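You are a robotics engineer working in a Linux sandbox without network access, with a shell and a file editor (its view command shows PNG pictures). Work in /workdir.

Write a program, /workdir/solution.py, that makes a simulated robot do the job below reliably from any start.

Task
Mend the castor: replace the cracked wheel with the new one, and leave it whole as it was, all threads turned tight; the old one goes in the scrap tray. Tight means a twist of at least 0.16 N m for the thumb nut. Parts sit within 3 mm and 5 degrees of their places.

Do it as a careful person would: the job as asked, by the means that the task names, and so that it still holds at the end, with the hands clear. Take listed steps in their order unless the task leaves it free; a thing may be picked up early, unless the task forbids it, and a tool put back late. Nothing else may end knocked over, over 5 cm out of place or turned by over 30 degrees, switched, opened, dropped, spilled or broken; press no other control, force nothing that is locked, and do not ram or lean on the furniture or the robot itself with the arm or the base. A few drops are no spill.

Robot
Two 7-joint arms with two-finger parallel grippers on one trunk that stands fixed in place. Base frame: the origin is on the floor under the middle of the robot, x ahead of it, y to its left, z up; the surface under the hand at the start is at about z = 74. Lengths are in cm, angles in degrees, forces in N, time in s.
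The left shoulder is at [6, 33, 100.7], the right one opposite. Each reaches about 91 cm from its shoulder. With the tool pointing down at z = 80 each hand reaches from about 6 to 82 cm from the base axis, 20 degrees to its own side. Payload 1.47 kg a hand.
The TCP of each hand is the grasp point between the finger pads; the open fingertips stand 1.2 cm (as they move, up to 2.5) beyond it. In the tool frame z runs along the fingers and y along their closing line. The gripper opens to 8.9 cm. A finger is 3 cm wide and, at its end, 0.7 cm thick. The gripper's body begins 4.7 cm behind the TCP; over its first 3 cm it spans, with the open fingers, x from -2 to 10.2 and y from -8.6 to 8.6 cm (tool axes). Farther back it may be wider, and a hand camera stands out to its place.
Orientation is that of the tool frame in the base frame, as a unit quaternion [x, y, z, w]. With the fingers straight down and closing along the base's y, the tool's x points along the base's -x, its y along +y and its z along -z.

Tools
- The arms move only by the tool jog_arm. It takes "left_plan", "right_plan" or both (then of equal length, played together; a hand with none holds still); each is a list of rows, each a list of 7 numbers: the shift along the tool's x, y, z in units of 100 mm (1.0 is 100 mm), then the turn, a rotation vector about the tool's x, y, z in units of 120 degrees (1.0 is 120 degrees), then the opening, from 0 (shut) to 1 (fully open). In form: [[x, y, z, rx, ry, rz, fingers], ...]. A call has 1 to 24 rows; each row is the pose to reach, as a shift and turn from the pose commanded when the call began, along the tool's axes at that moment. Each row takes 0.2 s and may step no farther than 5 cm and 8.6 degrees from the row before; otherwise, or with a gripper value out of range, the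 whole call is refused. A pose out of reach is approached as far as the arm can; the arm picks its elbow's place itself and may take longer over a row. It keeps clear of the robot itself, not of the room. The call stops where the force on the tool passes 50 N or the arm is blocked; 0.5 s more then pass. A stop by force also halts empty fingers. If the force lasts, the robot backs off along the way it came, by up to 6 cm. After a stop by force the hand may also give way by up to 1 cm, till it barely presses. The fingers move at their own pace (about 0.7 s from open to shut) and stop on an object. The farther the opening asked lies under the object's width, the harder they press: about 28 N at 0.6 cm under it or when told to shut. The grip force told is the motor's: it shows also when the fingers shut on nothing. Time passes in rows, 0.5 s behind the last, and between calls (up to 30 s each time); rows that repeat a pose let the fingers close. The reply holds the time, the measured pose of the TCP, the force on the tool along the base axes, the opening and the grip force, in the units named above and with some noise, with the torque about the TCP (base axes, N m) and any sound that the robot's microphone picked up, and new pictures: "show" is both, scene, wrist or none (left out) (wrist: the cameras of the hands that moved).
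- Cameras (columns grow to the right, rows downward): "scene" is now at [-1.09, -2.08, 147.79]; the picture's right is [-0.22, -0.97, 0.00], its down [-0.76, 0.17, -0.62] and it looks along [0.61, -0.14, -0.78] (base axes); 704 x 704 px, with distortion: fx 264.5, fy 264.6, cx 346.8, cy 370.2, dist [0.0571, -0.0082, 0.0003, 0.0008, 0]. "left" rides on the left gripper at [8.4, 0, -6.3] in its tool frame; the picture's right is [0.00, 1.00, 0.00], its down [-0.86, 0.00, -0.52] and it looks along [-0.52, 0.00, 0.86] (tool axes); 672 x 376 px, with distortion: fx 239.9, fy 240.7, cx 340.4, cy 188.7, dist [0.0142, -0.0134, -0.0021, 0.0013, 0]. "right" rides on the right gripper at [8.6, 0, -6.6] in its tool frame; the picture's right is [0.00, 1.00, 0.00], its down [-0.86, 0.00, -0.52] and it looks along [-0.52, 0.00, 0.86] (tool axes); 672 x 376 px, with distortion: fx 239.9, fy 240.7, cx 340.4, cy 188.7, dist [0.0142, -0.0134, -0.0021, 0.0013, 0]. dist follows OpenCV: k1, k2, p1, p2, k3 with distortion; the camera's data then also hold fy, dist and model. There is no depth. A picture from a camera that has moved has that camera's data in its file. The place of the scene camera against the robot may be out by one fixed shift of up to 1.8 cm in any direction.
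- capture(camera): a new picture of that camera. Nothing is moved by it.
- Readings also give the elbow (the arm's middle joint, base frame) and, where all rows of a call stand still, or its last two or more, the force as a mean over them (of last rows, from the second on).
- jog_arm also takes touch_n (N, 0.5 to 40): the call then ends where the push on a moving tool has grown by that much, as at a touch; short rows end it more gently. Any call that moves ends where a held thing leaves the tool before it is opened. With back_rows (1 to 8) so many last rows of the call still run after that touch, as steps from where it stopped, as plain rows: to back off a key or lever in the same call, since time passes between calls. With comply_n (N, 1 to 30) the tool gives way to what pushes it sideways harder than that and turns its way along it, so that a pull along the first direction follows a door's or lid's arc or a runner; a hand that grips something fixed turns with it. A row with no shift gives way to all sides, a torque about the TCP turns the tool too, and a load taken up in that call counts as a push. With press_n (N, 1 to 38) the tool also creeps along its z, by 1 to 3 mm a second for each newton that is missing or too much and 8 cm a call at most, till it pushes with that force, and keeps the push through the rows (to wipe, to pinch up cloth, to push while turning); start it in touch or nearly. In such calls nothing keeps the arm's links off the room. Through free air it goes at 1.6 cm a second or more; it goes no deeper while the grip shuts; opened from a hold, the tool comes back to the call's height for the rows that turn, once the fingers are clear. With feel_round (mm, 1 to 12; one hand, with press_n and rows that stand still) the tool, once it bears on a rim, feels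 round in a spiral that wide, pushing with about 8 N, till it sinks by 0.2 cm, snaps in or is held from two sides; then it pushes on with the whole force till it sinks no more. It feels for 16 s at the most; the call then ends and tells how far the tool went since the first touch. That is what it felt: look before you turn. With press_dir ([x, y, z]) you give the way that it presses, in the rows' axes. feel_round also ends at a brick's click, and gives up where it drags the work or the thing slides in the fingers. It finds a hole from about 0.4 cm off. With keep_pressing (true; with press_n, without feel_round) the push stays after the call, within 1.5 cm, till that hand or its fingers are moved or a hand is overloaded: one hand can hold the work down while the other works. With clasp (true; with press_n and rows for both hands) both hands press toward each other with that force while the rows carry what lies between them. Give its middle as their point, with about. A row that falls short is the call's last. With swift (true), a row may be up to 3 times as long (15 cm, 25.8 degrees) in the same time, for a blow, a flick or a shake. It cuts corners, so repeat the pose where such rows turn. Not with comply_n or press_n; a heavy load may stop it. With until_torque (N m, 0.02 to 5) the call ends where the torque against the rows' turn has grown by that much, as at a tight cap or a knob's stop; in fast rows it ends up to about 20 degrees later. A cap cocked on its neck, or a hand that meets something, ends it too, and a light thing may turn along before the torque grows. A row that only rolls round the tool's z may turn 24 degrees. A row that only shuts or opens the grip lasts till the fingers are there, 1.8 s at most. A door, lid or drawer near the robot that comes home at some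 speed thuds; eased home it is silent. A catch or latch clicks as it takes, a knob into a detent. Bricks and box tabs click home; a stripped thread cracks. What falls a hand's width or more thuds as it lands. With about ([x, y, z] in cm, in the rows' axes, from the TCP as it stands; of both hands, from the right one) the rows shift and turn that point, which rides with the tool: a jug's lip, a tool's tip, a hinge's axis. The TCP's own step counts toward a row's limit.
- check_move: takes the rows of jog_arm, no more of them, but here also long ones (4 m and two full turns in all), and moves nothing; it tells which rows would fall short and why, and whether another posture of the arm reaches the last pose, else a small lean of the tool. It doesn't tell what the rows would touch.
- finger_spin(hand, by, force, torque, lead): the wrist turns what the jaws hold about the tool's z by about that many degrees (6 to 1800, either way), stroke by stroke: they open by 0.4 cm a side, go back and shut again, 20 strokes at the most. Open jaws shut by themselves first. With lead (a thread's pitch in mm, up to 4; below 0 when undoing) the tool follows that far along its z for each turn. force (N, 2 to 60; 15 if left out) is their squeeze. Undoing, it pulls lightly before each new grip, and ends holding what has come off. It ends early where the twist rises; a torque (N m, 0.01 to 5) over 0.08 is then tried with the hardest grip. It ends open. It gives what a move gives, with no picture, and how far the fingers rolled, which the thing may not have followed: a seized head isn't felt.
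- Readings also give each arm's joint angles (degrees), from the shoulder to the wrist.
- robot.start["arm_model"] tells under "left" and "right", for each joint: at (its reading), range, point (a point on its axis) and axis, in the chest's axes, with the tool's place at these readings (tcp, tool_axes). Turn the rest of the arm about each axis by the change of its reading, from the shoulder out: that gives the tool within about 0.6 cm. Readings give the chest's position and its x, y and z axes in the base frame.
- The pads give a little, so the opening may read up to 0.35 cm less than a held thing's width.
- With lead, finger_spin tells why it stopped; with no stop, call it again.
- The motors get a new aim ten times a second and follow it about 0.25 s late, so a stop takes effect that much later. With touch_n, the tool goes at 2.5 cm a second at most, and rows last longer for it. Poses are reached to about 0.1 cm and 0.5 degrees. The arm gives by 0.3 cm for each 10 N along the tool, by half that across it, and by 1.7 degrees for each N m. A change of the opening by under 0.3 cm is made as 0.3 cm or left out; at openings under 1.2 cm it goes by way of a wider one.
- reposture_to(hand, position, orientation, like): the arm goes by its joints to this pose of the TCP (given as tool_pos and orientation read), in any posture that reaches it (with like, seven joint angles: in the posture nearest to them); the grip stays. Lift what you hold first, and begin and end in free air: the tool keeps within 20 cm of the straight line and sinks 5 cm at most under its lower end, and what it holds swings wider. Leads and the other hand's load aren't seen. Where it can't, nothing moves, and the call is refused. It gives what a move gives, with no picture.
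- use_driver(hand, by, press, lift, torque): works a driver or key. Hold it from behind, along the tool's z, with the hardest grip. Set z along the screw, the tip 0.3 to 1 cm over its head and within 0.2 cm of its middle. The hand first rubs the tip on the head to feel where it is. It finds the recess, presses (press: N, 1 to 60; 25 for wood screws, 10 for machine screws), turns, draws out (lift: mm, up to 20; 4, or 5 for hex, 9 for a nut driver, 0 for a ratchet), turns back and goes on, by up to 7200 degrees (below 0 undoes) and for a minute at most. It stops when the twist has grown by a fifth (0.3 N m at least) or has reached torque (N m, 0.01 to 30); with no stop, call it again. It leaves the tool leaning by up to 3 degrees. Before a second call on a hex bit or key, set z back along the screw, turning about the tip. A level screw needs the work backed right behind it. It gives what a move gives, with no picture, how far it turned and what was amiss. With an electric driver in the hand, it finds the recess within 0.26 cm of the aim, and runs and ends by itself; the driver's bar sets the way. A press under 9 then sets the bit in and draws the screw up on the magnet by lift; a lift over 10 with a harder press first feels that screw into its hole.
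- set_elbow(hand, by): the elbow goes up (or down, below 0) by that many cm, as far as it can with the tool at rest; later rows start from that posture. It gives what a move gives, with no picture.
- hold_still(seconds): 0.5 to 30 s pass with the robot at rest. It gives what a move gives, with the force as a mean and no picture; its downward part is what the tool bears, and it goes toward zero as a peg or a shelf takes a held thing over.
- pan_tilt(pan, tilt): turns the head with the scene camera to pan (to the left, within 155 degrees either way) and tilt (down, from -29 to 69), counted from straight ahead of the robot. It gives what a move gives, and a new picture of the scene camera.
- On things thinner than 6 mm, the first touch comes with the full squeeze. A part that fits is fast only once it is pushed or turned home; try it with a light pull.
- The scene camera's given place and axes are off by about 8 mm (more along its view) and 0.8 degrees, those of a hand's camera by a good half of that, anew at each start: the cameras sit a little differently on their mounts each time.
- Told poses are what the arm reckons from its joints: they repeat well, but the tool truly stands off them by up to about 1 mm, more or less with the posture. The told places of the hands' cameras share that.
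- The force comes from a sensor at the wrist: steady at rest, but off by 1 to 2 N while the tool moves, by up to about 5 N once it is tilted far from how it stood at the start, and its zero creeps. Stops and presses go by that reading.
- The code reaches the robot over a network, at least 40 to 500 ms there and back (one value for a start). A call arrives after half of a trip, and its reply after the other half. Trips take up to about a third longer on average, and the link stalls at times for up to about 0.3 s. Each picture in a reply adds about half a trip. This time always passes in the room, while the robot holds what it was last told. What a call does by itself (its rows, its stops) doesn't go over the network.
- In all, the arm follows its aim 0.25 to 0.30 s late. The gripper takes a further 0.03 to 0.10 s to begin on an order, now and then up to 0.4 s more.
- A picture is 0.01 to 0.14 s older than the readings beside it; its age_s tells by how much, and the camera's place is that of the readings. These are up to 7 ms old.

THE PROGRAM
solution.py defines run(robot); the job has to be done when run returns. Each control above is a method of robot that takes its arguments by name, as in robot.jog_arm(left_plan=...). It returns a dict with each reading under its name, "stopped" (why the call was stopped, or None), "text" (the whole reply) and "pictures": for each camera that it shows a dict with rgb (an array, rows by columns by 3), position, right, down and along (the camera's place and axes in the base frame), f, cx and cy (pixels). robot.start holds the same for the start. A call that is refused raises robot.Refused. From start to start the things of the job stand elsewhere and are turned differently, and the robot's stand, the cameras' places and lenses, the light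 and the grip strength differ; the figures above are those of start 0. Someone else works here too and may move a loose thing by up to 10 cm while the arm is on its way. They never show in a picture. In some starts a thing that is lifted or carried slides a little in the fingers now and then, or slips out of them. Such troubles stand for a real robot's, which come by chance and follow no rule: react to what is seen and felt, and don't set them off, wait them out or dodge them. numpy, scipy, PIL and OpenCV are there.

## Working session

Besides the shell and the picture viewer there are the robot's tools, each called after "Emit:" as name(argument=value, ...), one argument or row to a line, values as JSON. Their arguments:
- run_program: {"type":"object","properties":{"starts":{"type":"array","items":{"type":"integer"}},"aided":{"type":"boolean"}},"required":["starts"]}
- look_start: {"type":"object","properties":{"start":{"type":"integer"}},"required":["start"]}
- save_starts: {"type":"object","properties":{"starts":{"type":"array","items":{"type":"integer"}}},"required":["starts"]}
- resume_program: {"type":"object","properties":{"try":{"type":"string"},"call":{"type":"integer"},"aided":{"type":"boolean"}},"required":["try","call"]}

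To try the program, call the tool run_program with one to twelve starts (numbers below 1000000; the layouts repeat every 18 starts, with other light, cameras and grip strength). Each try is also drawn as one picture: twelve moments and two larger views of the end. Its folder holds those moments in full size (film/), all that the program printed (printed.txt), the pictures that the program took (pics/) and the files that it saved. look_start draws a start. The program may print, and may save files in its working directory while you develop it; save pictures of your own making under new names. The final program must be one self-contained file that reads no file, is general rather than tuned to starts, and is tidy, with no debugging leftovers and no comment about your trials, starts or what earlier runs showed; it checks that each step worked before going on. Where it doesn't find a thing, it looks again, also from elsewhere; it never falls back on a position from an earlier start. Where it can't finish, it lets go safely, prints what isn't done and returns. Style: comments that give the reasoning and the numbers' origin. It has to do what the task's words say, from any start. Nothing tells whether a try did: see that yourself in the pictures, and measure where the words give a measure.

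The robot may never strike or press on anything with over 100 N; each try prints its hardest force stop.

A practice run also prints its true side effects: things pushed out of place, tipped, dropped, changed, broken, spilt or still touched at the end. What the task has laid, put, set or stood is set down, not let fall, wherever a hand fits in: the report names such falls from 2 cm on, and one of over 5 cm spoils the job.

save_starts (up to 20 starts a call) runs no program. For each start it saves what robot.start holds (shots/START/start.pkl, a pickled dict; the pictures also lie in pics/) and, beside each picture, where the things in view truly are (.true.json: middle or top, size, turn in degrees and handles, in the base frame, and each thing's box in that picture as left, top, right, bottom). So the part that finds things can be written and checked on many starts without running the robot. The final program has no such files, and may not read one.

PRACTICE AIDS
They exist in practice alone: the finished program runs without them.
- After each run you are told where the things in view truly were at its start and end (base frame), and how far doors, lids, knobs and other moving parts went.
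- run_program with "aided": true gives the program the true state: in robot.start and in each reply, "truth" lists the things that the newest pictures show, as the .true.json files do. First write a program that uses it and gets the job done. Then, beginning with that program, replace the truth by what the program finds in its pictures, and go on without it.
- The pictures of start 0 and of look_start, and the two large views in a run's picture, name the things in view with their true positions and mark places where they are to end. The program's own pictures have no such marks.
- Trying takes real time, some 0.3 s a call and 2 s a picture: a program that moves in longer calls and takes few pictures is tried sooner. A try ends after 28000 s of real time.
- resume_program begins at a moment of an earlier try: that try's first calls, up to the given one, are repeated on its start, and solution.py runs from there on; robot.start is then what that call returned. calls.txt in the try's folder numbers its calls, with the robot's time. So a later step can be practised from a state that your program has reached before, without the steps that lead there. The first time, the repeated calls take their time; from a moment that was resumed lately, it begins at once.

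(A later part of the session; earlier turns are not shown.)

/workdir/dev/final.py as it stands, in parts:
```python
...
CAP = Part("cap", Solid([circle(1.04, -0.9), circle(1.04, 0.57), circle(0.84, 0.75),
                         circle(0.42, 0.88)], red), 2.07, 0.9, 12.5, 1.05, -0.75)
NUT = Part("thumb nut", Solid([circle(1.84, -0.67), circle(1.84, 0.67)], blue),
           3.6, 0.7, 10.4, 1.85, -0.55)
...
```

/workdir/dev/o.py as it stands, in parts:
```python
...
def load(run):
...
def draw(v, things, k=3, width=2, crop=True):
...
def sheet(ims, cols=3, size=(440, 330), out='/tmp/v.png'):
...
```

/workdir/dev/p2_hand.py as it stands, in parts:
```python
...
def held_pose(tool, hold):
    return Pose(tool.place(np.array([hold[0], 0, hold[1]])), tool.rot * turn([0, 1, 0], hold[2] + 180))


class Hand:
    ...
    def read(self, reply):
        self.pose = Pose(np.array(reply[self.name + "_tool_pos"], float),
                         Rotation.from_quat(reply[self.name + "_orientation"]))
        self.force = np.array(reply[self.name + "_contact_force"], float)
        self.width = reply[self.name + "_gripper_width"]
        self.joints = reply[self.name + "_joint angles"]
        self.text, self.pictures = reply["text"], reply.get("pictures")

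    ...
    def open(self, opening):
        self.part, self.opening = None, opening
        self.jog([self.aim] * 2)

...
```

Emit:
run_program(
  starts=[2,4,5,6,7,8,9,10,11,12,15,17],
  aided=true,
)

```text
start 2: the program ran to its end; ended at 784 s after 328 calls; force stops 0; side effects: sw cap is still touched; picture: runs/017_start2/film.png
truly, at the start (base frame, cm): new wheel middle [62.3, 24.0, 75.9], turned -29.0 degrees; brass collar middle [61.0, -10.0, 83.1], turned -90.0 degrees; thumb nut middle [61.0, -10.0, 84.4], turned -90.0 degrees; axle cap middle [61.0, -10.0, 86.5], turned -90.0 degrees; cracked wheel middle [61.0, -10.0, 80.7], turned -90.0 degrees; scrap tray top [50.3, -43.8, 74.4], turned -85.0 degrees
truly, at the end (base frame, cm): new wheel middle [62.3, 24.0, 75.9], turned -29.0 degrees; brass collar middle [61.0, -10.0, 83.1], turned -90.0 degrees; thumb nut middle [61.0, -10.0, 84.4], turned -90.0 degrees; axle cap middle [44.4, -23.2, 75.0], turned -96.0 degrees; cracked wheel middle [61.0, -10.0, 80.7], turned -90.0 degrees; scrap tray top [50.3, -43.8, 74.4], turned -85.0 degrees; scrap tray middle [50.3, -43.8, 75.5], turned -85.0 degrees; leaflet middle [88.5, -13.6, 87.3], turned -82.0 degrees
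Not done (something is in the way of the cap): the cracked wheel isn't in the tray; the new wheel isn't fitted; the collar isn't fitted; the thumb nut isn't fitted; the cap isn't fitted
snags: 33 ['41 t=89.3 SNAG in put_down: something is in the way of the cap', '50 t=110.8 SNAG in put_down: something is in the way of the cap', '59 t=132.5 SNAG in put_down: something is in the way of the cap', '68 t=154.4 SNAG in put_down: something is in the way of the cap'] cpu 12

start 4: the program ran to its end; ended at 897 s after 316 calls; force stops 0; side effects: none; picture: runs/017_start4/film.png
truly, at the start (base frame, cm): new wheel middle [58.0, 24.0, 75.9], turned 97.0 degrees; brass collar middle [61.0, 0.0, 83.1], turned -90.0 degrees; thumb nut middle [61.0, 0.0, 84.4], turned -90.0 degrees; axle cap middle [61.0, 0.0, 86.5], turned -90.0 degrees; cracked wheel middle [61.0, 0.0, 80.7], turned -90.0 degrees; scrap tray top [58.1, -31.5, 74.4], turned -100.0 degrees
truly, at the end (base frame, cm): axle spacer middle [61.0, 0.0, 78.2], turned -90.0 degrees; new wheel middle [61.0, 0.0, 80.7], turned 48.0 degrees; thumb nut middle [61.0, 0.0, 84.4], turned -85.0 degrees; axle cap middle [61.0, 0.0, 86.5], turned -90.0 degrees; cracked wheel middle [58.1, -31.5, 76.3], turned -119.0 degrees; scrap tray top [58.1, -31.5, 74.4], turned -100.0 degrees; scrap tray middle [58.1, -31.5, 75.5], turned -100.0 degrees; lid middle [93.0, -56.0, 89.3], turned -105.0 degrees
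Done: the castor is mended and the cracked wheel is in the tray.
snags: 0 [] cpu 22

start 5: the program ran to its end; ended at 1004 s after 361 calls; force stops 0; side effects: none; picture: runs/017_start5/film.png
truly, at the start (base frame, cm): new wheel middle [64.1, 17.9, 75.9], turned -100.0 degrees; brass collar middle [66.0, -5.0, 83.1], turned -90.0 degrees; thumb nut middle [66.0, -5.0, 84.4], turned -90.0 degrees; axle cap middle [66.0, -5.0, 86.5], turned -90.0 degrees; cracked wheel middle [66.0, -5.0, 80.7], turned -90.0 degrees; scrap tray top [52.8, -32.0, 74.4], turned -123.0 degrees; scrap tray middle [52.8, -32.0, 75.5], turned -123.0 degrees
truly, at the end (base frame, cm): axle spacer middle [66.0, -5.0, 78.2], turned -89.0 degrees; new wheel middle [66.0, -5.0, 80.7], turned -138.0 degrees; brass collar middle [66.0, -5.0, 83.1], turned -92.0 degrees; thumb nut middle [66.0, -5.0, 84.4], turned -86.0 degrees; axle cap middle [66.0, -5.0, 86.5], turned -88.0 degrees; cracked wheel middle [52.8, -32.0, 76.3], turned -114.0 degrees; scrap tray top [52.8, -32.0, 74.4], turned -123.0 degrees; scrap tray middle [52.8, -32.0, 75.5], turned -123.0 degrees
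Done: the castor is mended and the cracked wheel is in the tray.
snags: 2 ['125 t=439.1 SNAG in reach_for: the fingers met something on their way to the new wheel', '153 t=487.9 SNAG in put_down: the new wheel has left the fingers'] cpu 22

start 6: the program ran to its end; ended at 1031 s after 325 calls; force stops 0; side effects: none; picture: runs/017_start6/film.png
truly, at the start (base frame, cm): new wheel middle [64.4, 33.8, 75.9], turned -23.0 degrees; brass collar middle [66.0, -5.0, 83.1], turned -90.0 degrees; thumb nut middle [66.0, -5.0, 84.4], turned -90.0 degrees; axle cap middle [66.0, -5.0, 86.5], turned -90.0 degrees; cracked wheel middle [66.0, -5.0, 80.7], turned -90.0 degrees; scrap tray top [63.0, -36.2, 74.4], turned -110.0 degrees; scrap tray middle [63.0, -36.2, 75.5], turned -110.0 degrees
truly, at the end (base frame, cm): axle spacer middle [66.0, -5.0, 78.2], turned -90.0 degrees; new wheel middle [66.0, -5.0, 80.7], turned -80.0 degrees; brass collar middle [66.0, -5.0, 83.1], turned -91.0 degrees; thumb nut middle [66.0, -5.0, 84.4], turned -82.0 degrees; axle cap middle [66.0, -5.0, 86.5], turned -89.0 degrees; cracked wheel middle [63.1, -36.0, 76.3], turned -120.0 degrees; scrap tray top [63.0, -36.2, 74.4], turned -110.0 degrees; scrap tray middle [63.0, -36.2, 75.5], turned -110.0 degrees
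Done: the castor is mended and the cracked wheel is in the tray.
snags: 0 [] cpu 24

start 7: the program ran to its end; ended at 998 s after 315 calls; force stops 0; side effects: none; picture: runs/017_start7/film.png
truly, at the start (base frame, cm): new wheel middle [61.4, 28.7, 75.9], turned 76.0 degrees; brass collar middle [66.0, 10.0, 83.1], turned -90.0 degrees; thumb nut middle [66.0, 10.0, 84.4], turned -90.0 degrees; axle cap middle [66.0, 10.0, 86.5], turned -90.0 degrees; cracked wheel middle [66.0, 10.0, 80.7], turned -90.0 degrees; scrap tray top [61.0, -24.1, 74.4], turned -82.0 degrees
truly, at the end (base frame, cm): new wheel middle [66.1, 10.0, 80.7], turned 59.0 degrees; brass collar middle [66.0, 10.0, 83.1], turned -90.0 degrees; thumb nut middle [66.0, 10.0, 84.4], turned 91.0 degrees; axle cap middle [66.0, 10.0, 86.5], turned -90.0 degrees; cracked wheel middle [61.0, -24.0, 76.3], turned -142.0 degrees; scrap tray top [61.0, -24.1, 74.4], turned -82.0 degrees; scrap tray middle [61.0, -24.1, 75.5], turned -82.0 degrees
Done: the castor is mended and the cracked wheel is in the tray.
snags: 0 [] cpu 21

start 8: the program ran to its end; ended at 1055 s after 395 calls; force stops 0; side effects: none; picture: runs/017_start8/film.png
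truly, at the start (base frame, cm): new wheel middle [66.7, 27.9, 75.9], turned 61.0 degrees; brass collar middle [61.0, 0.0, 83.1], turned -90.0 degrees; thumb nut middle [61.0, 0.0, 84.4], turned -90.0 degrees; axle cap middle [61.0, 0.0, 86.5], turned -90.0 degrees; cracked wheel middle [61.0, 0.0, 80.7], turned -90.0 degrees; scrap tray top [58.6, -36.0, 74.4], turned -61.0 degrees; scrap tray middle [58.6, -36.0, 75.5], turned -61.0 degrees
truly, at the end (base frame, cm): new wheel middle [61.0, 0.0, 80.7], turned 35.0 degrees; brass collar middle [61.0, 0.0, 83.1], turned -79.0 degrees; thumb nut middle [61.0, 0.0, 84.4], turned 102.0 degrees; axle cap middle [61.0, 0.0, 86.5], turned -90.0 degrees; cracked wheel middle [58.6, -36.0, 76.3], turned -146.0 degrees; scrap tray top [58.6, -36.0, 74.4], turned -61.0 degrees; scrap tray middle [58.6, -36.0, 75.5], turned -61.0 degrees; lid middle [93.0, -56.0, 89.3], turned -105.0 degrees
Done: the castor is mended and the cracked wheel is in the tray.
snags: 4 ['95 t=378.0 SNAG in draw_off: the cracked wheel has left the fingers', '111 t=409.4 SNAG in draw_off: the cracked wheel has left the fingers', '225 t=615.7 SNAG in pick: the collar has left the fingers', '245 t=652.7 SNAG in pick: the fingers shut to 0.0 cm, not on the collar'] cpu 25

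start 9: the program ran to its end; ended at 1020 s after 360 calls; force stops 0; side effects: none; picture: runs/017_start9/film.png
truly, at the start (base frame, cm): new wheel middle [61.1, 28.6, 75.9], turned 81.0 degrees; brass collar middle [61.0, 0.0, 83.1], turned -90.0 degrees; thumb nut middle [61.0, 0.0, 84.4], turned -90.0 degrees; axle cap middle [61.0, 0.0, 86.5], turned -90.0 degrees; cracked wheel middle [61.0, 0.0, 80.7], turned -90.0 degrees; scrap tray top [51.9, -28.2, 74.4], turned -112.0 degrees; scrap tray middle [51.9, -28.2, 75.5], turned -112.0 degrees
truly, at the end (base frame, cm): new wheel middle [61.0, 0.0, 80.7], turned 55.0 degrees; brass collar middle [61.0, 0.0, 83.1], turned -88.0 degrees; thumb nut middle [61.0, 0.0, 84.4], turned 101.0 degrees; axle cap middle [61.0, 0.0, 86.6], turned -90.0 degrees; cracked wheel middle [51.9, -28.1, 76.3], turned -156.0 degrees; scrap tray top [51.9, -28.2, 74.4], turned -112.0 degrees; scrap tray middle [51.9, -28.2, 75.5], turned -112.0 degrees; lid middle [93.0, -56.0, 89.3], turned -105.0 degrees
Done: the castor is mended and the cracked wheel is in the tray.
snags: 2 ['66 t=325.0 SNAG in put_down: something is in the way of the thumb nut', '132 t=465.1 SNAG in pick: the fingers shut to 0.0 cm, not on the cracked wheel'] cpu 24

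start 10: the program ran to its end; ended at 1380 s after 496 calls; force stops 0; side effects: none; picture: runs/017_start10/film.png
truly, at the start (base frame, cm): new wheel middle [65.4, 24.7, 75.9], turned 81.0 degrees; brass collar middle [61.0, 0.0, 83.1], turned -90.0 degrees; thumb nut middle [61.0, 0.0, 84.4], turned -90.0 degrees; axle cap middle [61.0, 0.0, 86.5], turned -90.0 degrees; cracked wheel middle [61.0, 0.0, 80.7], turned -90.0 degrees; scrap tray top [54.0, -33.4, 74.4], turned -77.0 degrees; scrap tray middle [54.0, -33.4, 75.5], turned -77.0 degrees
truly, at the end (base frame, cm): new wheel middle [61.0, 0.0, 80.7], turned 58.0 degrees; brass collar middle [61.0, 0.0, 83.1], turned -76.0 degrees; thumb nut middle [61.0, 0.0, 84.4], turned 104.0 degrees; axle cap middle [61.0, 0.0, 86.5], turned -89.0 degrees; cracked wheel middle [54.1, -33.3, 76.3], turned 137.0 degrees; scrap tray top [54.0, -33.4, 74.4], turned -77.0 degrees; scrap tray middle [54.0, -33.4, 75.5], turned -77.0 degrees; lid middle [93.0, -56.0, 89.3], turned -105.0 degrees
Done: the castor is mended and the cracked wheel is in the tray.
snags: 0 [] cpu 34

start 11: the program ran to its end; ended at 984 s after 360 calls; force stops 0; side effects: none; picture: runs/017_start11/film.png
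truly, at the start (base frame, cm): new wheel middle [66.2, 28.2, 75.9], turned 14.0 degrees; brass collar middle [71.0, 10.0, 83.1], turned -90.0 degrees; thumb nut middle [71.0, 10.0, 84.4], turned -90.0 degrees; axle cap middle [71.0, 10.0, 86.5], turned -90.0 degrees; cracked wheel middle [71.0, 10.0, 80.7], turned -90.0 degrees; scrap tray top [59.5, -24.1, 74.4], turned -78.0 degrees; scrap tray middle [59.5, -24.1, 75.5], turned -78.0 degrees
truly, at the end (base frame, cm): new wheel middle [71.0, 10.0, 80.7], turned -2.0 degrees; brass collar middle [71.0, 10.0, 83.1], turned -83.0 degrees; thumb nut middle [71.0, 10.0, 84.4], turned 93.0 degrees; axle cap middle [71.0, 10.0, 86.5], turned -89.0 degrees; cracked wheel middle [59.5, -24.0, 76.3], turned -136.0 degrees; scrap tray top [59.5, -24.1, 74.4], turned -78.0 degrees; scrap tray middle [59.5, -24.1, 75.5], turned -78.0 degrees
Done: the castor is mended and the cracked wheel is in the tray.
snags: 2 ['157 t=495.4 SNAG in pick: the new wheel has left the fingers', '251 t=650.5 SNAG in pick: the thumb nut has left the fingers'] cpu 24

start 12: the program ran to its end; ended at 951 s after 355 calls; force stops 0; side effects: none; picture: runs/017_start12/film.png
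truly, at the start (base frame, cm): new wheel middle [62.4, 27.4, 75.9], turned 179.0 degrees; brass collar middle [66.0, 5.0, 83.1], turned -90.0 degrees; thumb nut middle [66.0, 5.0, 84.4], turned -90.0 degrees; axle cap middle [66.0, 5.0, 86.5], turned -90.0 degrees; cracked wheel middle [66.0, 5.0, 80.7], turned -90.0 degrees; scrap tray top [53.0, -23.7, 74.4], turned -60.0 degrees; scrap tray middle [53.0, -23.7, 75.5], turned -60.0 degrees
truly, at the end (base frame, cm): new wheel middle [66.0, 5.0, 80.7], turned 160.0 degrees; brass collar middle [66.0, 5.0, 83.1], turned -7.0 degrees; thumb nut middle [66.0, 5.0, 84.4], turned 83.0 degrees; axle cap middle [66.0, 5.0, 86.5], turned -91.0 degrees; cracked wheel middle [52.9, -23.6, 76.3], turned -134.0 degrees; scrap tray top [53.0, -23.7, 74.4], turned -60.0 degrees; scrap tray middle [53.0, -23.7, 75.5], turned -60.0 degrees
Done: the castor is mended and the cracked wheel is in the tray.
snags: 2 ['68 t=313.1 SNAG in put_down: something is in the way of the thumb nut', '207 t=564.2 SNAG in thread_on: the collar has left the fingers'] cpu 22

start 15: the program ran to its end; ended at 987 s after 337 calls; force stops 0; side effects: none; picture: runs/017_start15/film.png
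truly, at the start (base frame, cm): new wheel middle [51.4, 25.0, 75.9], turned -89.0 degrees; brass collar middle [71.0, 10.0, 83.1], turned -90.0 degrees; thumb nut middle [71.0, 10.0, 84.4], turned -90.0 degrees; axle cap middle [71.0, 10.0, 86.5], turned -90.0 degrees; cracked wheel middle [71.0, 10.0, 80.7], turned -90.0 degrees; scrap tray top [69.5, -23.5, 74.4], turned -119.0 degrees
truly, at the end (base frame, cm): new wheel middle [71.0, 10.0, 80.7], turned -98.0 degrees; brass collar middle [71.0, 10.0, 83.1], turned -107.0 degrees; thumb nut middle [71.0, 10.0, 84.4], turned 86.0 degrees; axle cap middle [71.0, 10.0, 86.6], turned -90.0 degrees; cracked wheel middle [69.4, -23.4, 76.3], turned -135.0 degrees; scrap tray top [69.5, -23.5, 74.4], turned -119.0 degrees; scrap tray middle [69.5, -23.5, 75.5], turned -119.0 degrees
Done: the castor is mended and the cracked wheel is in the tray.
snags: 2 ['68 t=326.5 SNAG in put_down: something is in the way of the thumb nut', '78 t=349.2 SNAG in put_down: something is in the way of the thumb nut'] cpu 21

start 17: the program ran to its end; ended at 933 s after 317 calls; force stops 0; side effects: none; picture: runs/017_start17/film.png
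truly, at the start (base frame, cm): new wheel middle [58.3, 21.4, 75.9], turned -103.0 degrees; brass collar middle [66.0, 0.0, 83.1], turned -90.0 degrees; thumb nut middle [66.0, 0.0, 84.4], turned -90.0 degrees; axle cap middle [66.0, 0.0, 86.5], turned -90.0 degrees; cracked wheel middle [66.0, 0.0, 80.7], turned -90.0 degrees; scrap tray top [63.9, -36.0, 74.4], turned -90.0 degrees; scrap tray middle [63.9, -36.0, 75.5], turned -90.0 degrees
truly, at the end (base frame, cm): new wheel middle [66.0, 0.0, 80.7], turned -119.0 degrees; brass collar middle [66.0, 0.0, 83.1], turned -85.0 degrees; thumb nut middle [66.0, 0.0, 84.4], turned 99.0 degrees; axle cap middle [66.0, 0.0, 86.5], turned -90.0 degrees; cracked wheel middle [63.8, -35.8, 76.3], turned -145.0 degrees; scrap tray top [63.9, -36.0, 74.4], turned -90.0 degrees; scrap tray middle [63.9, -36.0, 75.5], turned -90.0 degrees
Done: the castor is mended and the cracked wheel is in the tray.
snags: 0 [] cpu 21
```

```bash
cd /workdir; cat > dev/l.sh <<'EOF'
# l.sh RUN FROM TO : the log between two call numbers
awk -v a=$2 -v b=$3 '/^  [0-9]+ /{n=$1} n>=a && n<=b' /workdir/runs/$1/log.txt | sed 's/(\(right\|left\) hand): the force on the tool changed.*//; s/jog_arm //' | grep -v '^< fit' | cut -c1-${4:-210}
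EOF
sh dev/l.sh 017_start2 30 52
```

```text
  30 66.1 r  p[61.02, -10.17, 92.7] F[0.1, 0.0, 0.0] w3.92 g0.1 J[7, 28, 20, 88, -10, 66, -84] 
  31 67.9 r  p[60.96, -10.01, 90.92] F[-0.1, 0.1, 0.1] w3.92 g0.1 J[7, 28, 20, 90, -10, 64, -83] 
  32 69.0 r {'touch_n': 4} p[60.96, -10.03, 90.7] F[-0.2, -0.1, 0.1] w3.92 g0.1 J[7, 28, 20, 90, -10, 63, -83] 
  33 71.6 r {'touch_n': 3.0} p[61.03, -10.02, 88.13] F[0.1, 0.2, 0.2] w3.92 g0.1 J[7, 30, 19, 92, -11, 60, -83] 
< reach_for = [0.0, 0.0, 2.75]
  34 73.1 r  p[61.02, -10.02, 88.14] F[-0.7, -0.3, 0.5] w2.08 g28.2 J[7, 30, 19, 92, -11, 60, -83] 
> draw_off(right)
  35 76.1 r {'touch_n': 20} p[61.02, -10.06, 90.26] F[0.0, 0.1, 0.0] w2.08 g27.6 J[7, 29, 20, 90, -10, 63, -83] ['heard: pop']
> put_away(right)
> free_spot(cap, [44.01, -22.06, 80.58], (right, right))
< free_spot = [44.01, -22.06, 73.93]
> put_down(right, [44.01, -22.06, 73.93])
  36 77.0 r  p[61.01, -10.08, 92.6] F[0.1, -0.3, -0.1] w2.08 g27.3 J[7, 28, 20, 88, -10, 66, -84] 
  37 79.0 r  p[44.08, -22.11, 92.7] F[0.1, 0.0, 0.2] w2.08 g27.4 J[-2, -12, 17, 136, 5, 56, -94] 
  38 79.9 r {'show': 'wrist'} p[44.07, -22.13, 92.7] F[0.1, -0.1, 0.2] w2.08 g28.6 J[-2, -12, 17, 136, 5, 56, -94] 
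      T new wheel [62.3, 24.0, 75.9] 0; brass col [61.0, -10.0, 83.1] 0; thumb nut [61.0, -10.0, 84.4] 0; axle cap [44.1, -22.1, 91.0] 0; cracked w [61.0, -10.0, 80.7] 0
HOLD 38 cap ok=True  hold [0.88, 0.49, 0.51] est Pose([43.82, -21.28, 92.22],tilt 0.8) err [-0.28, 0.82, 1.22] true tilt 0
  39 81.2 r  p[44.3, -22.89, 92.68] F[-0.3, 0.4, 0.2] w2.08 g28.1 J[-2, -12, 17, 136, 3, 55, -94] 
  40 85.2 r {'touch_n': 4} p[44.31, -22.9, 84.27] F[0.0, 0.0, 0.1] w2.08 g28.3 J[-2, -3, 18, 142, 0, 40, -91] 
  41 89.3 r {'touch_n': 4} p[44.33, -22.86, 76.54] F[-0.1, -0.1, 0.3] w2.08 g28.1 J[-2, 10, 16, 144, -8, 26, -85] ["stopped in row 17 
!! 41 t=89.3 SNAG in put_down: something is in the way of the cap
> back_off()
  42 90.4 l  p[53.93, 49.96, 105.92] F[-0.2, 0.0, 0.1] w8.88 g0.0 J[-13, 6, -7, 95, 1, 79, -91] 
  43 94.4 r {'touch_n': 15} p[44.3, -22.84, 84.91] F[0.0, 0.0, 0.0] w2.08 g28.3 J[-2, -3, 17, 142, 0, 41, -91] 
  44 98.5 r {'touch_n': 15} p[44.29, -22.85, 92.73] F[0.1, 0.0, 0.1] w2.08 g27.9 J[-2, -12, 16, 136, 3, 55, -94] 
> step()
  45 99.6 pan_tilt None 
      T new wheel [62.3, 24.0, 75.9] 0; brass col [61.0, -10.0, 83.1] 0; thumb nut [61.0, -10.0, 84.4] 0; axle cap [44.3, -22.9, 91.1] 0; cracked w [61.0, -10.0, 80.7] 0
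> put_away(right)
> free_spot(cap, [44.01, -22.06, 80.58], (right, right))
< free_spot = [44.01, -22.06, 73.93]
> put_down(right, [44.01, -22.06, 73.93])
  46 100.8 r  p[44.28, -22.85, 92.71] F[0.1, 0.1, 0.0] w2.08 g27.9 J[-2, -12, 16, 136, 3, 55, -94] 
  47 101.6 r {'show': 'wrist'} p[44.28, -22.85, 92.71] F[0.1, 0.0, -0.1] w2.08 g27.3 J[-2, -12, 16, 136, 3, 55, -94] 
      T new wheel [62.3, 24.0, 75.9] 0; brass col [61.0, -10.0, 83.1] 0; thumb nut [61.0, -10.0, 84.4] 0; axle cap [44.3, -22.9, 91.1] 0; cracked w [61.0, -10.0, 80.7] 0
HOLD 47 cap ok=True  hold [0.91, 0.49, 0.51] est Pose([44.03, -21.98, 92.21],tilt 0.4) err [-0.27, 0.92, 1.11] true tilt 0
  48 102.6 r  p[44.29, -22.94, 92.71] F[0.2, 0.2, 0.0] w2.08 g27.6 J[-2, -12, 16, 136, 3, 56, -94] 
  49 106.7 r {'touch_n': 4} p[44.24, -22.93, 84.32] F[-0.1, 0.0, 0.3] w2.08 g28.0 J[-2, -2, 16, 142, 0, 40, -91] 
  50 110.8 r {'touch_n': 4} p[44.25, -22.91, 76.54] F[0.0, -0.1, 0.5] w2.08 g28.0 J[-1, 10, 15, 144, -6, 26, -87] ["stopped in row 17 
!! 50 t=110.8 SNAG in put_down: something is in the way of the cap
> back_off()
  51 111.9 l  p[53.93, 49.95, 105.92] F[0.1, -0.1, 0.0] w8.88 g0.1 J[-13, 6, -7, 95, 1, 79, -91] 
  52 115.9 r {'touch_n': 15} p[44.25, -22.96, 84.89] F[0.0, 0.2, 0.1] w2.08 g27.7 J[-1, -3, 16, 142, 1, 41, -92] 
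```

```bash
cd /workdir; sh dev/l.sh 017_start9 58 78; echo; sh dev/l.sh 017_start15 60 90 | grep -v '^      T'
```

```text
  58 303.3 l  p[60.98, 0.01, 92.53] F[-0.7, 0.2, -0.7] w3.59 g27.9 J[45, 38, -21, 73, 13, 72, 164] 
  59 307.4 l  p[60.99, -0.01, 92.79] F[-0.7, -0.1, -0.3] w3.59 g27.8 J[30, 36, 2, 72, -2, 71, 38] 
  60 311.3 l  p[60.94, -0.06, 92.74] F[-0.7, 0.2, -0.4] w3.55 g27.8 J[16, 38, 24, 72, -16, 72, -81] 
  61 313.6 l  p[37.99, 16.02, 92.78] F[-0.7, -0.1, -0.1] w3.55 g27.8 J[3, -20, 23, 142, 10, 57, -98] 
  62 314.5 l {'show': 'wrist'} p[38.02, 15.98, 92.78] F[-0.7, 0.1, 0.0] w3.55 g28.0 J[3, -20, 24, 142, 10, 57, -98] 
      T new wheel [61.1, 28.6, 75.9] 0; brass col [61.0, 0.0, 83.1] 0; thumb nut [38.0, 16.0, 90.7] 1; axle cap [44.0, 12.0, 74.9] 0; cracked w [61.0, 0.0, 80.7] 0
HOLD 62 thumb nut ok=True  hold [0.62, 1.45, 8.13] est Pose([37.72, 15.43, 91.33],tilt 8.5) err [-0.28, -0.57, 0.63] true tilt 1
  63 315.9 l  p[38.25, 16.29, 92.85] F[-0.9, -0.1, -0.6] w3.55 g28.2 J[2, -20, 28, 142, 2, 56, -90] 
  64 319.8 l {'touch_n': 4} p[38.21, 16.31, 84.81] F[-0.9, -0.2, -0.2] w3.55 g27.8 J[0, -10, 31, 148, -4, 41, -84] 
  65 323.6 l {'touch_n': 4} p[38.22, 16.34, 77.33] F[-0.8, 0.0, -0.5] w3.55 g27.4 J[-2, 5, 31, 150, -23, 28, -69] 
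  66 325.0 l {'touch_n': 3.0} p[38.22, 16.33, 76.98] F[-0.8, 0.0, -0.2] w3.55 g27.8 J[-2, 5, 30, 150, -24, 28, -68] ["stopped in row 4 
!! 66 t=325.0 SNAG in put_down: something is in the way of the thumb nut
> back_off()
  67 329.1 l {'touch_n': 15} p[38.2, 16.34, 85.4] F[-1.0, 0.0, -0.3] w3.55 g28.2 J[1, -11, 30, 148, -4, 42, -84] 
  68 333.0 l {'touch_n': 15} p[38.16, 16.34, 92.73] F[-0.7, 0.1, -0.8] w3.55 g28.0 J[4, -20, 27, 142, 1, 56, -90] 
  69 334.1 r  p[54.11, -49.95, 105.93] F[-0.1, 0.2, 0.4] w8.87 g0.1 J[-13, 6, -7, 94, 1, 79, -91] 
> step()
  70 335.3 pan_tilt None 
      T new wheel [61.1, 28.6, 75.9] 0; brass col [61.0, 0.0, 83.1] 0; thumb nut [38.3, 16.6, 90.7] 8; axle cap [44.0, 12.0, 74.9] 0; cracked w [61.0, 0.0, 80.7] 0
> put_away(left)
> free_spot(thumb nut, [44.02, 12.01, 80.76], (left, left))
< free_spot = [38.02, 16.01, 73.96]
> put_down(left, [38.02, 16.01, 73.96])
  71 336.7 l  p[38.25, 16.34, 92.83] F[-1.1, -0.2, -0.2] w3.55 g27.7 J[4, -20, 27, 142, 1, 56, -89] 
  72 337.6 l {'show': 'wrist'} p[38.17, 16.37, 92.81] F[-0.8, 0.1, -0.8] w3.55 g28.3 J[4, -20, 27, 142, 1, 56, -89] 
      T new wheel [61.1, 28.6, 75.9] 0; brass col [61.0, 0.0, 83.1] 0; thumb nut [38.3, 16.6, 90.8] 8; axle cap [44.0, 12.0, 74.9] 0; cracked w [61.0, 0.0, 80.7] 0
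HOLD 72 thumb nut ok=True  hold [0.03, 2.06, 0.97] est Pose([38.31, 16.6, 90.77],tilt 7.3) err [0.01, 0.0, -0.03] true tilt 8
  73 338.8 l  p[38.05, 16.03, 92.8] F[-0.7, 0.2, -0.1] w3.55 g27.6 J[5, -19, 22, 142, 8, 57, -96] 
  74 342.7 l {'touch_n': 4} p[38.04, 15.97, 85.0] F[-0.6, 0.2, 0.0] w3.55 g27.8 J[5, -10, 24, 148, 5, 41, -93] 
  75 346.6 l {'touch_n': 4} p[37.98, 16.02, 77.73] F[-0.9, 0.2, -0.4] w3.55 g28.1 J[4, 3, 24, 151, -5, 26, -86] 
  76 348.7 l {'touch_n': 3.0} p[38.06, 15.97, 76.8] F[-0.8, 0.2, 0.2] w3.55 g27.2 J[4, 5, 24, 151, -7, 25, -84] ["stopped in row 7 
> let_go(left)
  77 350.0 l  p[38.06, 15.97, 76.8] F[-0.9, 0.4, -0.1] w5.43 g0.0 J[4, 5, 24, 151, -7, 25, -84] 
  78 351.1 l  p[37.97, 15.99, 78.8] F[-0.9, 0.0, -0.3] w5.43 g0.2 J[4, 1, 25, 151, -3, 28, -87] 

  60 304.2 l  p[70.97, 9.99, 92.65] F[-0.3, -0.2, -0.3] w3.48 g27.7 J[28, 54, -20, 44, 16, 84, 155] 
  61 308.2 l  p[70.96, 10.07, 92.62] F[-0.2, -0.2, -0.4] w3.48 g27.4 J[20, 52, -2, 46, 1, 82, 35] 
  62 312.1 l  p[71.02, 10.03, 92.64] F[-0.3, -0.3, -0.4] w3.48 g28.3 J[11, 52, 18, 48, -14, 81, -85] 
  63 315.2 l  p[44.96, 11.42, 92.72] F[-0.3, -0.2, -0.3] w3.48 g27.7 J[2, -2, 27, 126, 1, 56, -91] 
  64 316.1 l {'show': 'wrist'} p[44.97, 11.43, 92.72] F[-0.3, 0.0, -0.2] w3.48 g27.9 J[2, -2, 27, 126, 1, 56, -91] 
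HOLD 64 thumb nut ok=True  hold [0.72, 1.33, 11.34] est Pose([44.62, 10.8, 91.39],tilt 11.4) err [-0.38, -0.6, 0.69] true tilt 1
  65 317.4 l  p[45.23, 11.95, 92.82] F[-0.5, -0.2, -0.2] w3.48 g27.9 J[3, -2, 30, 126, -13, 57, -79] 
  66 321.3 l {'touch_n': 4} p[45.2, 11.88, 84.75] F[-0.4, 0.0, -0.1] w3.48 g27.6 J[4, 7, 29, 131, -21, 45, -71] 
  67 325.2 l {'touch_n': 4} p[45.21, 11.96, 77.25] F[-0.2, -0.2, -0.1] w3.48 g27.8 J[7, 18, 24, 132, -33, 36, -61] 
  68 326.5 l {'touch_n': 3.0} p[45.21, 11.94, 77.03] F[-0.3, 0.0, 0.0] w3.48 g27.1 J[7, 18, 24, 132, -33, 36, -61] ["stopped in row 3 
!! 68 t=326.5 SNAG in put_down: something is in the way of the thumb nut
> back_off()
  69 330.6 l {'touch_n': 15} p[45.18, 11.89, 85.41] F[-0.3, -0.2, -0.6] w3.48 g27.7 J[4, 6, 29, 131, -20, 46, -72] 
  70 334.5 l {'touch_n': 15} p[45.2, 11.91, 92.69] F[-0.2, -0.2, -0.6] w3.48 g27.6 J[4, -2, 29, 126, -12, 57, -79] 
  71 335.6 r  p[54.0, -49.97, 105.91] F[0.1, -0.2, 0.3] w8.88 g0.1 J[-20, 6, 0, 95, 0, 79, -90] 
> step()
  72 336.7 pan_tilt None 
> put_away(left)
> free_spot(thumb nut, [53.97, 22.02, 80.77], (left, left))
< free_spot = [44.47, 10.52, 73.92]
> put_down(left, [44.47, 10.52, 73.92])
  73 338.0 l  p[44.7, 10.91, 92.66] F[-0.1, -0.3, -0.4] w3.48 g27.4 J[5, -1, 30, 126, -12, 57, -79] 
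  74 338.9 l {'show': 'wrist'} p[44.7, 10.91, 92.67] F[-0.1, -0.2, -0.5] w3.48 g27.8 J[5, -1, 30, 126, -12, 57, -79] 
HOLD 74 thumb nut ok=True  hold [0.77, 1.29, 11.56] est Pose([44.44, 10.48, 91.26],tilt 0.3) err [-0.46, -0.82, 0.56] true tilt 11
  75 340.2 l  p[44.7, 10.99, 92.69] F[-0.1, 0.0, -0.4] w3.48 g28.1 J[5, -2, 30, 126, -13, 57, -79] 
  76 344.1 l {'touch_n': 4} p[44.73, 10.95, 84.71] F[-0.4, -0.2, -0.3] w3.48 g27.1 J[6, 7, 29, 131, -21, 45, -71] 
  77 348.0 l {'touch_n': 4} p[44.71, 11.0, 77.25] F[-0.6, -0.1, -0.7] w3.48 g28.2 J[8, 18, 24, 132, -33, 36, -61] 
  78 349.2 l {'touch_n': 3.0} p[44.73, 11.03, 77.04] F[-0.1, -0.3, -0.3] w3.48 g27.6 J[8, 18, 24, 132, -33, 36, -61] ["stopped in row 3 
!! 78 t=349.2 SNAG in put_down: something is in the way of the thumb nut
> back_off()
  79 353.3 l {'touch_n': 15} p[44.69, 10.97, 85.39] F[-0.4, -0.2, -0.5] w3.48 g27.7 J[6, 6, 29, 131, -20, 46, -72] 
  80 357.2 l {'touch_n': 15} p[44.76, 10.96, 92.74] F[-0.2, -0.2, -0.6] w3.48 g28.0 J[5, -2, 29, 126, -13, 57, -79] 
  81 358.3 r  p[54.0, -49.97, 105.91] F[0.1, -0.2, 0.6] w8.88 g0.0 J[-20, 6, 0, 95, 0, 79, -90] 
> step()
  82 359.5 pan_tilt None 
> put_away(left)
> free_spot(thumb nut, [53.97, 22.02, 80.77], (left, left))
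< free_spot = [44.47, 10.52, 73.92]
> put_down(left, [44.47, 10.52, 73.92])
  83 360.7 l  p[44.75, 10.96, 92.72] F[-0.2, -0.2, -0.7] w3.48 g27.9 J[5, -2, 29, 126, -13, 57, -79] 
  84 361.6 l {'show': 'wrist'} p[44.75, 10.96, 92.72] F[-0.2, -0.4, -0.7] w3.48 g27.6 J[5, -2, 29, 126, -13, 57, -79] 
HOLD 84 thumb nut ok=True  hold [-0.03, 2.13, 0.47] est Pose([44.98, 11.35, 90.63],tilt 11.0) err [-0.02, 0.05, -0.07] true tilt 11
  85 363.2 l  p[44.51, 10.43, 92.68] F[-0.1, 0.0, -0.6] w3.48 g28.1 J[4, -2, 26, 126, 0, 56, -90] 
  86 367.1 l {'touch_n': 4} p[44.43, 10.49, 84.77] F[-0.1, -0.1, -0.4] w3.48 g27.5 J[5, 6, 26, 132, -5, 43, -86] 
  87 370.8 l {'touch_n': 4} p[44.5, 10.52, 77.77] F[-0.2, -0.2, -0.3] w3.48 g28.6 J[7, 16, 23, 133, -13, 32, -80] 
  88 373.0 l {'touch_n': 3.0} p[44.48, 10.43, 76.8] F[-0.4, -0.1, -0.1] w3.48 g27.5 J[7, 18, 22, 133, -14, 31, -79] ["stopped in row 8 
> let_go(left)
  89 374.3 l  p[44.49, 10.43, 76.8] F[-0.2, -0.2, -0.3] w5.4 g0.1 J[7, 18, 22, 133, -14, 31, -79] 
  90 375.4 l  p[44.46, 10.51, 78.77] F[-0.5, -0.3, -0.7] w5.4 g0.1 J[6, 15, 24, 133, -12, 34, -81] 
```

```bash
cd /workdir; cat dev/o.py; cat dev/t2.py | head -40
```

```text
"""offline helpers: load the pictures of a run by call number"""
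import sys, json, glob, pickle, re, os, cv2, numpy as np
exec(open('/workdir/dev/p1_vision.py').read(), globals())
def load(run):
    reads = pickle.load(open(f'{run}/reads.pkl', 'rb'))
    files = [f for f in sorted(glob.glob(f'{run}/pics/*.png')) if not os.path.basename(f).startswith('000')]
    assert len(files) == len(reads), (len(files), len(reads))
    mounts = {}
    for l in open(f'{run}/log.txt'):
        m = re.match(r'CAL (\w+) (\[.*?\])', l)
        if m: mounts[m[1]] = np.array(eval(m[2]))
    out = {}
    for (n, (r, h)), f in zip(sorted(reads.items()), files):
        j = json.load(open(f[:-4] + '.json')); pic = dict(j); pic['rgb'] = cv2.imread(f)[..., ::-1]
        if h in ('left', 'right'):
            v = View(pic, r[h + '_tool_pos'], mounts.get(h, np.array([0, -4., -9.7, 0, 0, 0])))
            v.tool = Pose(np.array(r[h + '_tool_pos']), Rotation.from_quat(r[h + '_orientation']))
        else: v = View(pic)
        v.r, v.file, v.hand = r, f, h
        v.truth = {t['name']: t for t in r.get('truth') or [] if 'centre' in t}
        out[n] = v
    return out
def draw(v, things, k=3, width=2, crop=True):
    im = cv2.resize(np.clip(v.rgb, 0, 255).astype(np.uint8)[..., ::-1], None, fx=k, fy=k, interpolation=cv2.INTER_CUBIC); allp = []
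    for shape, pose in things:
        pts, seen, nor, hit = shape.marks(v, pose, width); px = v.project(pose.place(pts)); allp.append(px)
        for p, s, h in zip(px, seen, hit):
            cv2.circle(im, tuple(int(x) for x in (p + .5) * k), 1, (0, 255, 0), -1)
            if h: cv2.circle(im, tuple(int(x) for x in (s + .5) * k), 1, (255, 0, 255), -1)
    if crop and allp:
        p = np.vstack(allp); lo = np.maximum((p.min(0) - 25) * k, 0).astype(int); hi = ((p.max(0) + 25) * k).astype(int)
        im = im[lo[1]:hi[1], lo[0]:hi[0]]
    return np.ascontiguousarray(im[::-1, ::-1]) if v.hand in ('left', 'right') else im
def sheet(ims, cols=3, size=(440, 330), out='/tmp/v.png'):
    cells = []
    for im in ims:
        tag = None
        if isinstance(im, tuple): im, tag = im
        s = min(size[0] / im.shape[1], size[1] / im.shape[0]); c = np.zeros((size[1], size[0], 3), np.uint8)
        r = cv2.resize(im, None, fx=s, fy=s, interpolation=cv2.INTER_AREA); c[:r.shape[0], :r.shape[1]] = r[:size[1], :size[0]]
        if tag is not None: cv2.putText(c, str(tag), (4, size[1] - 6), 0, 0.5, (0, 255, 255), 1)
        cells.append(c)
    while len(cells) % cols: cells.append(cells[0] * 0)
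    cv2.imwrite(out, np.vstack([np.hstack(cells[i:i + cols]) for i in range(0, len(cells), cols)]))
exec(open('/workdir/dev/o.py').read())
import sys
rows={}
for run in sys.argv[1:]:
  V=load(run)
  for n,v in V.items():
    if v.hand not in('left','right'): continue
    for nm,part in (('brass collar',COLLAR),('thumb nut',NUT),('axle cap',CAP)):
        t=v.truth.get(nm)
        if not t or t['tilt']>5: continue
        at=np.array(t['centre'])
        if any(o!=nm and o in('thumb nut','axle cap') and apart(v.truth[o]['centre'],at)<1 and v.truth[o]['centre'][2]>at[2] for o in v.truth): continue
        px=v.project(at)
        if np.linalg.norm(at-v.at)>30 or not(40<px[0]<630 and 30<px[1]<346): continue
        held=np.linalg.norm(at-v.tool.at)<3.5 and v.r[v.hand+'_gripper_width']<4
        p,s=fit_pose([v],part.shape,Pose(at+[.2,.2,0]),(1,1,.002),0.01)
        q,s2=fit_pose([v],part.shape,Pose(at+[.2,.2,.2]),(1,1,1),5)
        rows.setdefault((nm,held),[]).append([s,*(p.at-at)[:2],(q.at-at)[2],q.tilt])
for k,r in sorted(rows.items()):
    r=np.array(r); print(k,len(r),'share',np.quantile(r[:,0],[0,.1,.5]).round(2),'mean',r[:,1:].mean(0).round(2),'sd',r[:,1:].std(0).round(2))
```

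```bash
cd /workdir; cat > /tmp/a.py <<'EOF'
exec(open('/workdir/dev/o.py').read()); exec(open('/workdir/dev/p2_hand.py').read())
ims=[]
for run,n,part,good,bad in (('017_start2',38,CAP,[0,1.75,0],[0.88,.49,.5]),('017_start9',62,NUT,[0,2.05,0],[.62,1.45,8.13]),('017_start15',64,NUT,[0,2.05,0],[.72,1.33,11.3])):
    v=load('runs/'+run)[n]
    ims+=[(draw(v,[],k=1),run),(draw(v,[(part.shape,held_pose(v.tool,good))],k=4),'true'),(draw(v,[(part.shape,held_pose(v.tool,bad))],k=4),'bad')]
sheet(ims,size=(560,380))
EOF
python3 /tmp/a.py; grep -B3 "^HOLD 62" runs/017_start9/log.txt | cut -c1-200;  grep -B3 "^HOLD 64" runs/017_start15/log.txt | cut -c1-200; grep -B3 "^HOLD 38" runs/017_start2/log.txt | cut -c1-200
```

```text
      T new wheel [61.1, 28.6, 75.9] 0; brass col [61.0, 0.0, 83.1] 0; thumb nut [38.0, 16.0, 90.7] 1; axle cap [44.0, 12.0, 74.9] 0; cracked w [61.0, 0.0, 80.7] 0
< fit ([0.21, 1.87, 2.96], 0.57)
< fit ([0.62, 1.45, 8.13], 0.50)
HOLD 62 thumb nut ok=True  hold [0.62, 1.45, 8.13] est Pose([37.72, 15.43, 91.33],tilt 8.5) err [-0.28, -0.57, 0.63] true tilt 1
      T new wheel [51.4, 25.0, 75.9] 0; brass col [71.0, 10.0, 83.1] 0; thumb nut [45.0, 11.4, 90.7] 1; axle cap [52.5, 11.0, 74.9] 0; cracked w [71.0, 10.0, 80.7] 0
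< fit ([0.18, 1.9, 4.0], 0.50)
< fit ([0.72, 1.33, 11.34], 0.47)
HOLD 64 thumb nut ok=True  hold [0.72, 1.33, 11.34] est Pose([44.62, 10.8, 91.39],tilt 11.4) err [-0.38, -0.6, 0.69] true tilt 1
      T new wheel [62.3, 24.0, 75.9] 0; brass col [61.0, -10.0, 83.1] 0; thumb nut [61.0, -10.0, 84.4] 0; axle cap [44.1, -22.1, 91.0] 0; cracked w [61.0, -10.0, 80.7] 0
< fit ([-0.05, 1.71, 0.27], 0.41)
< fit ([0.88, 0.49, 0.51], 0.54)
HOLD 38 cap ok=True  hold [0.88, 0.49, 0.51] est Pose([43.82, -21.28, 92.22],tilt 0.8) err [-0.28, 0.82, 1.22] true tilt 0
```

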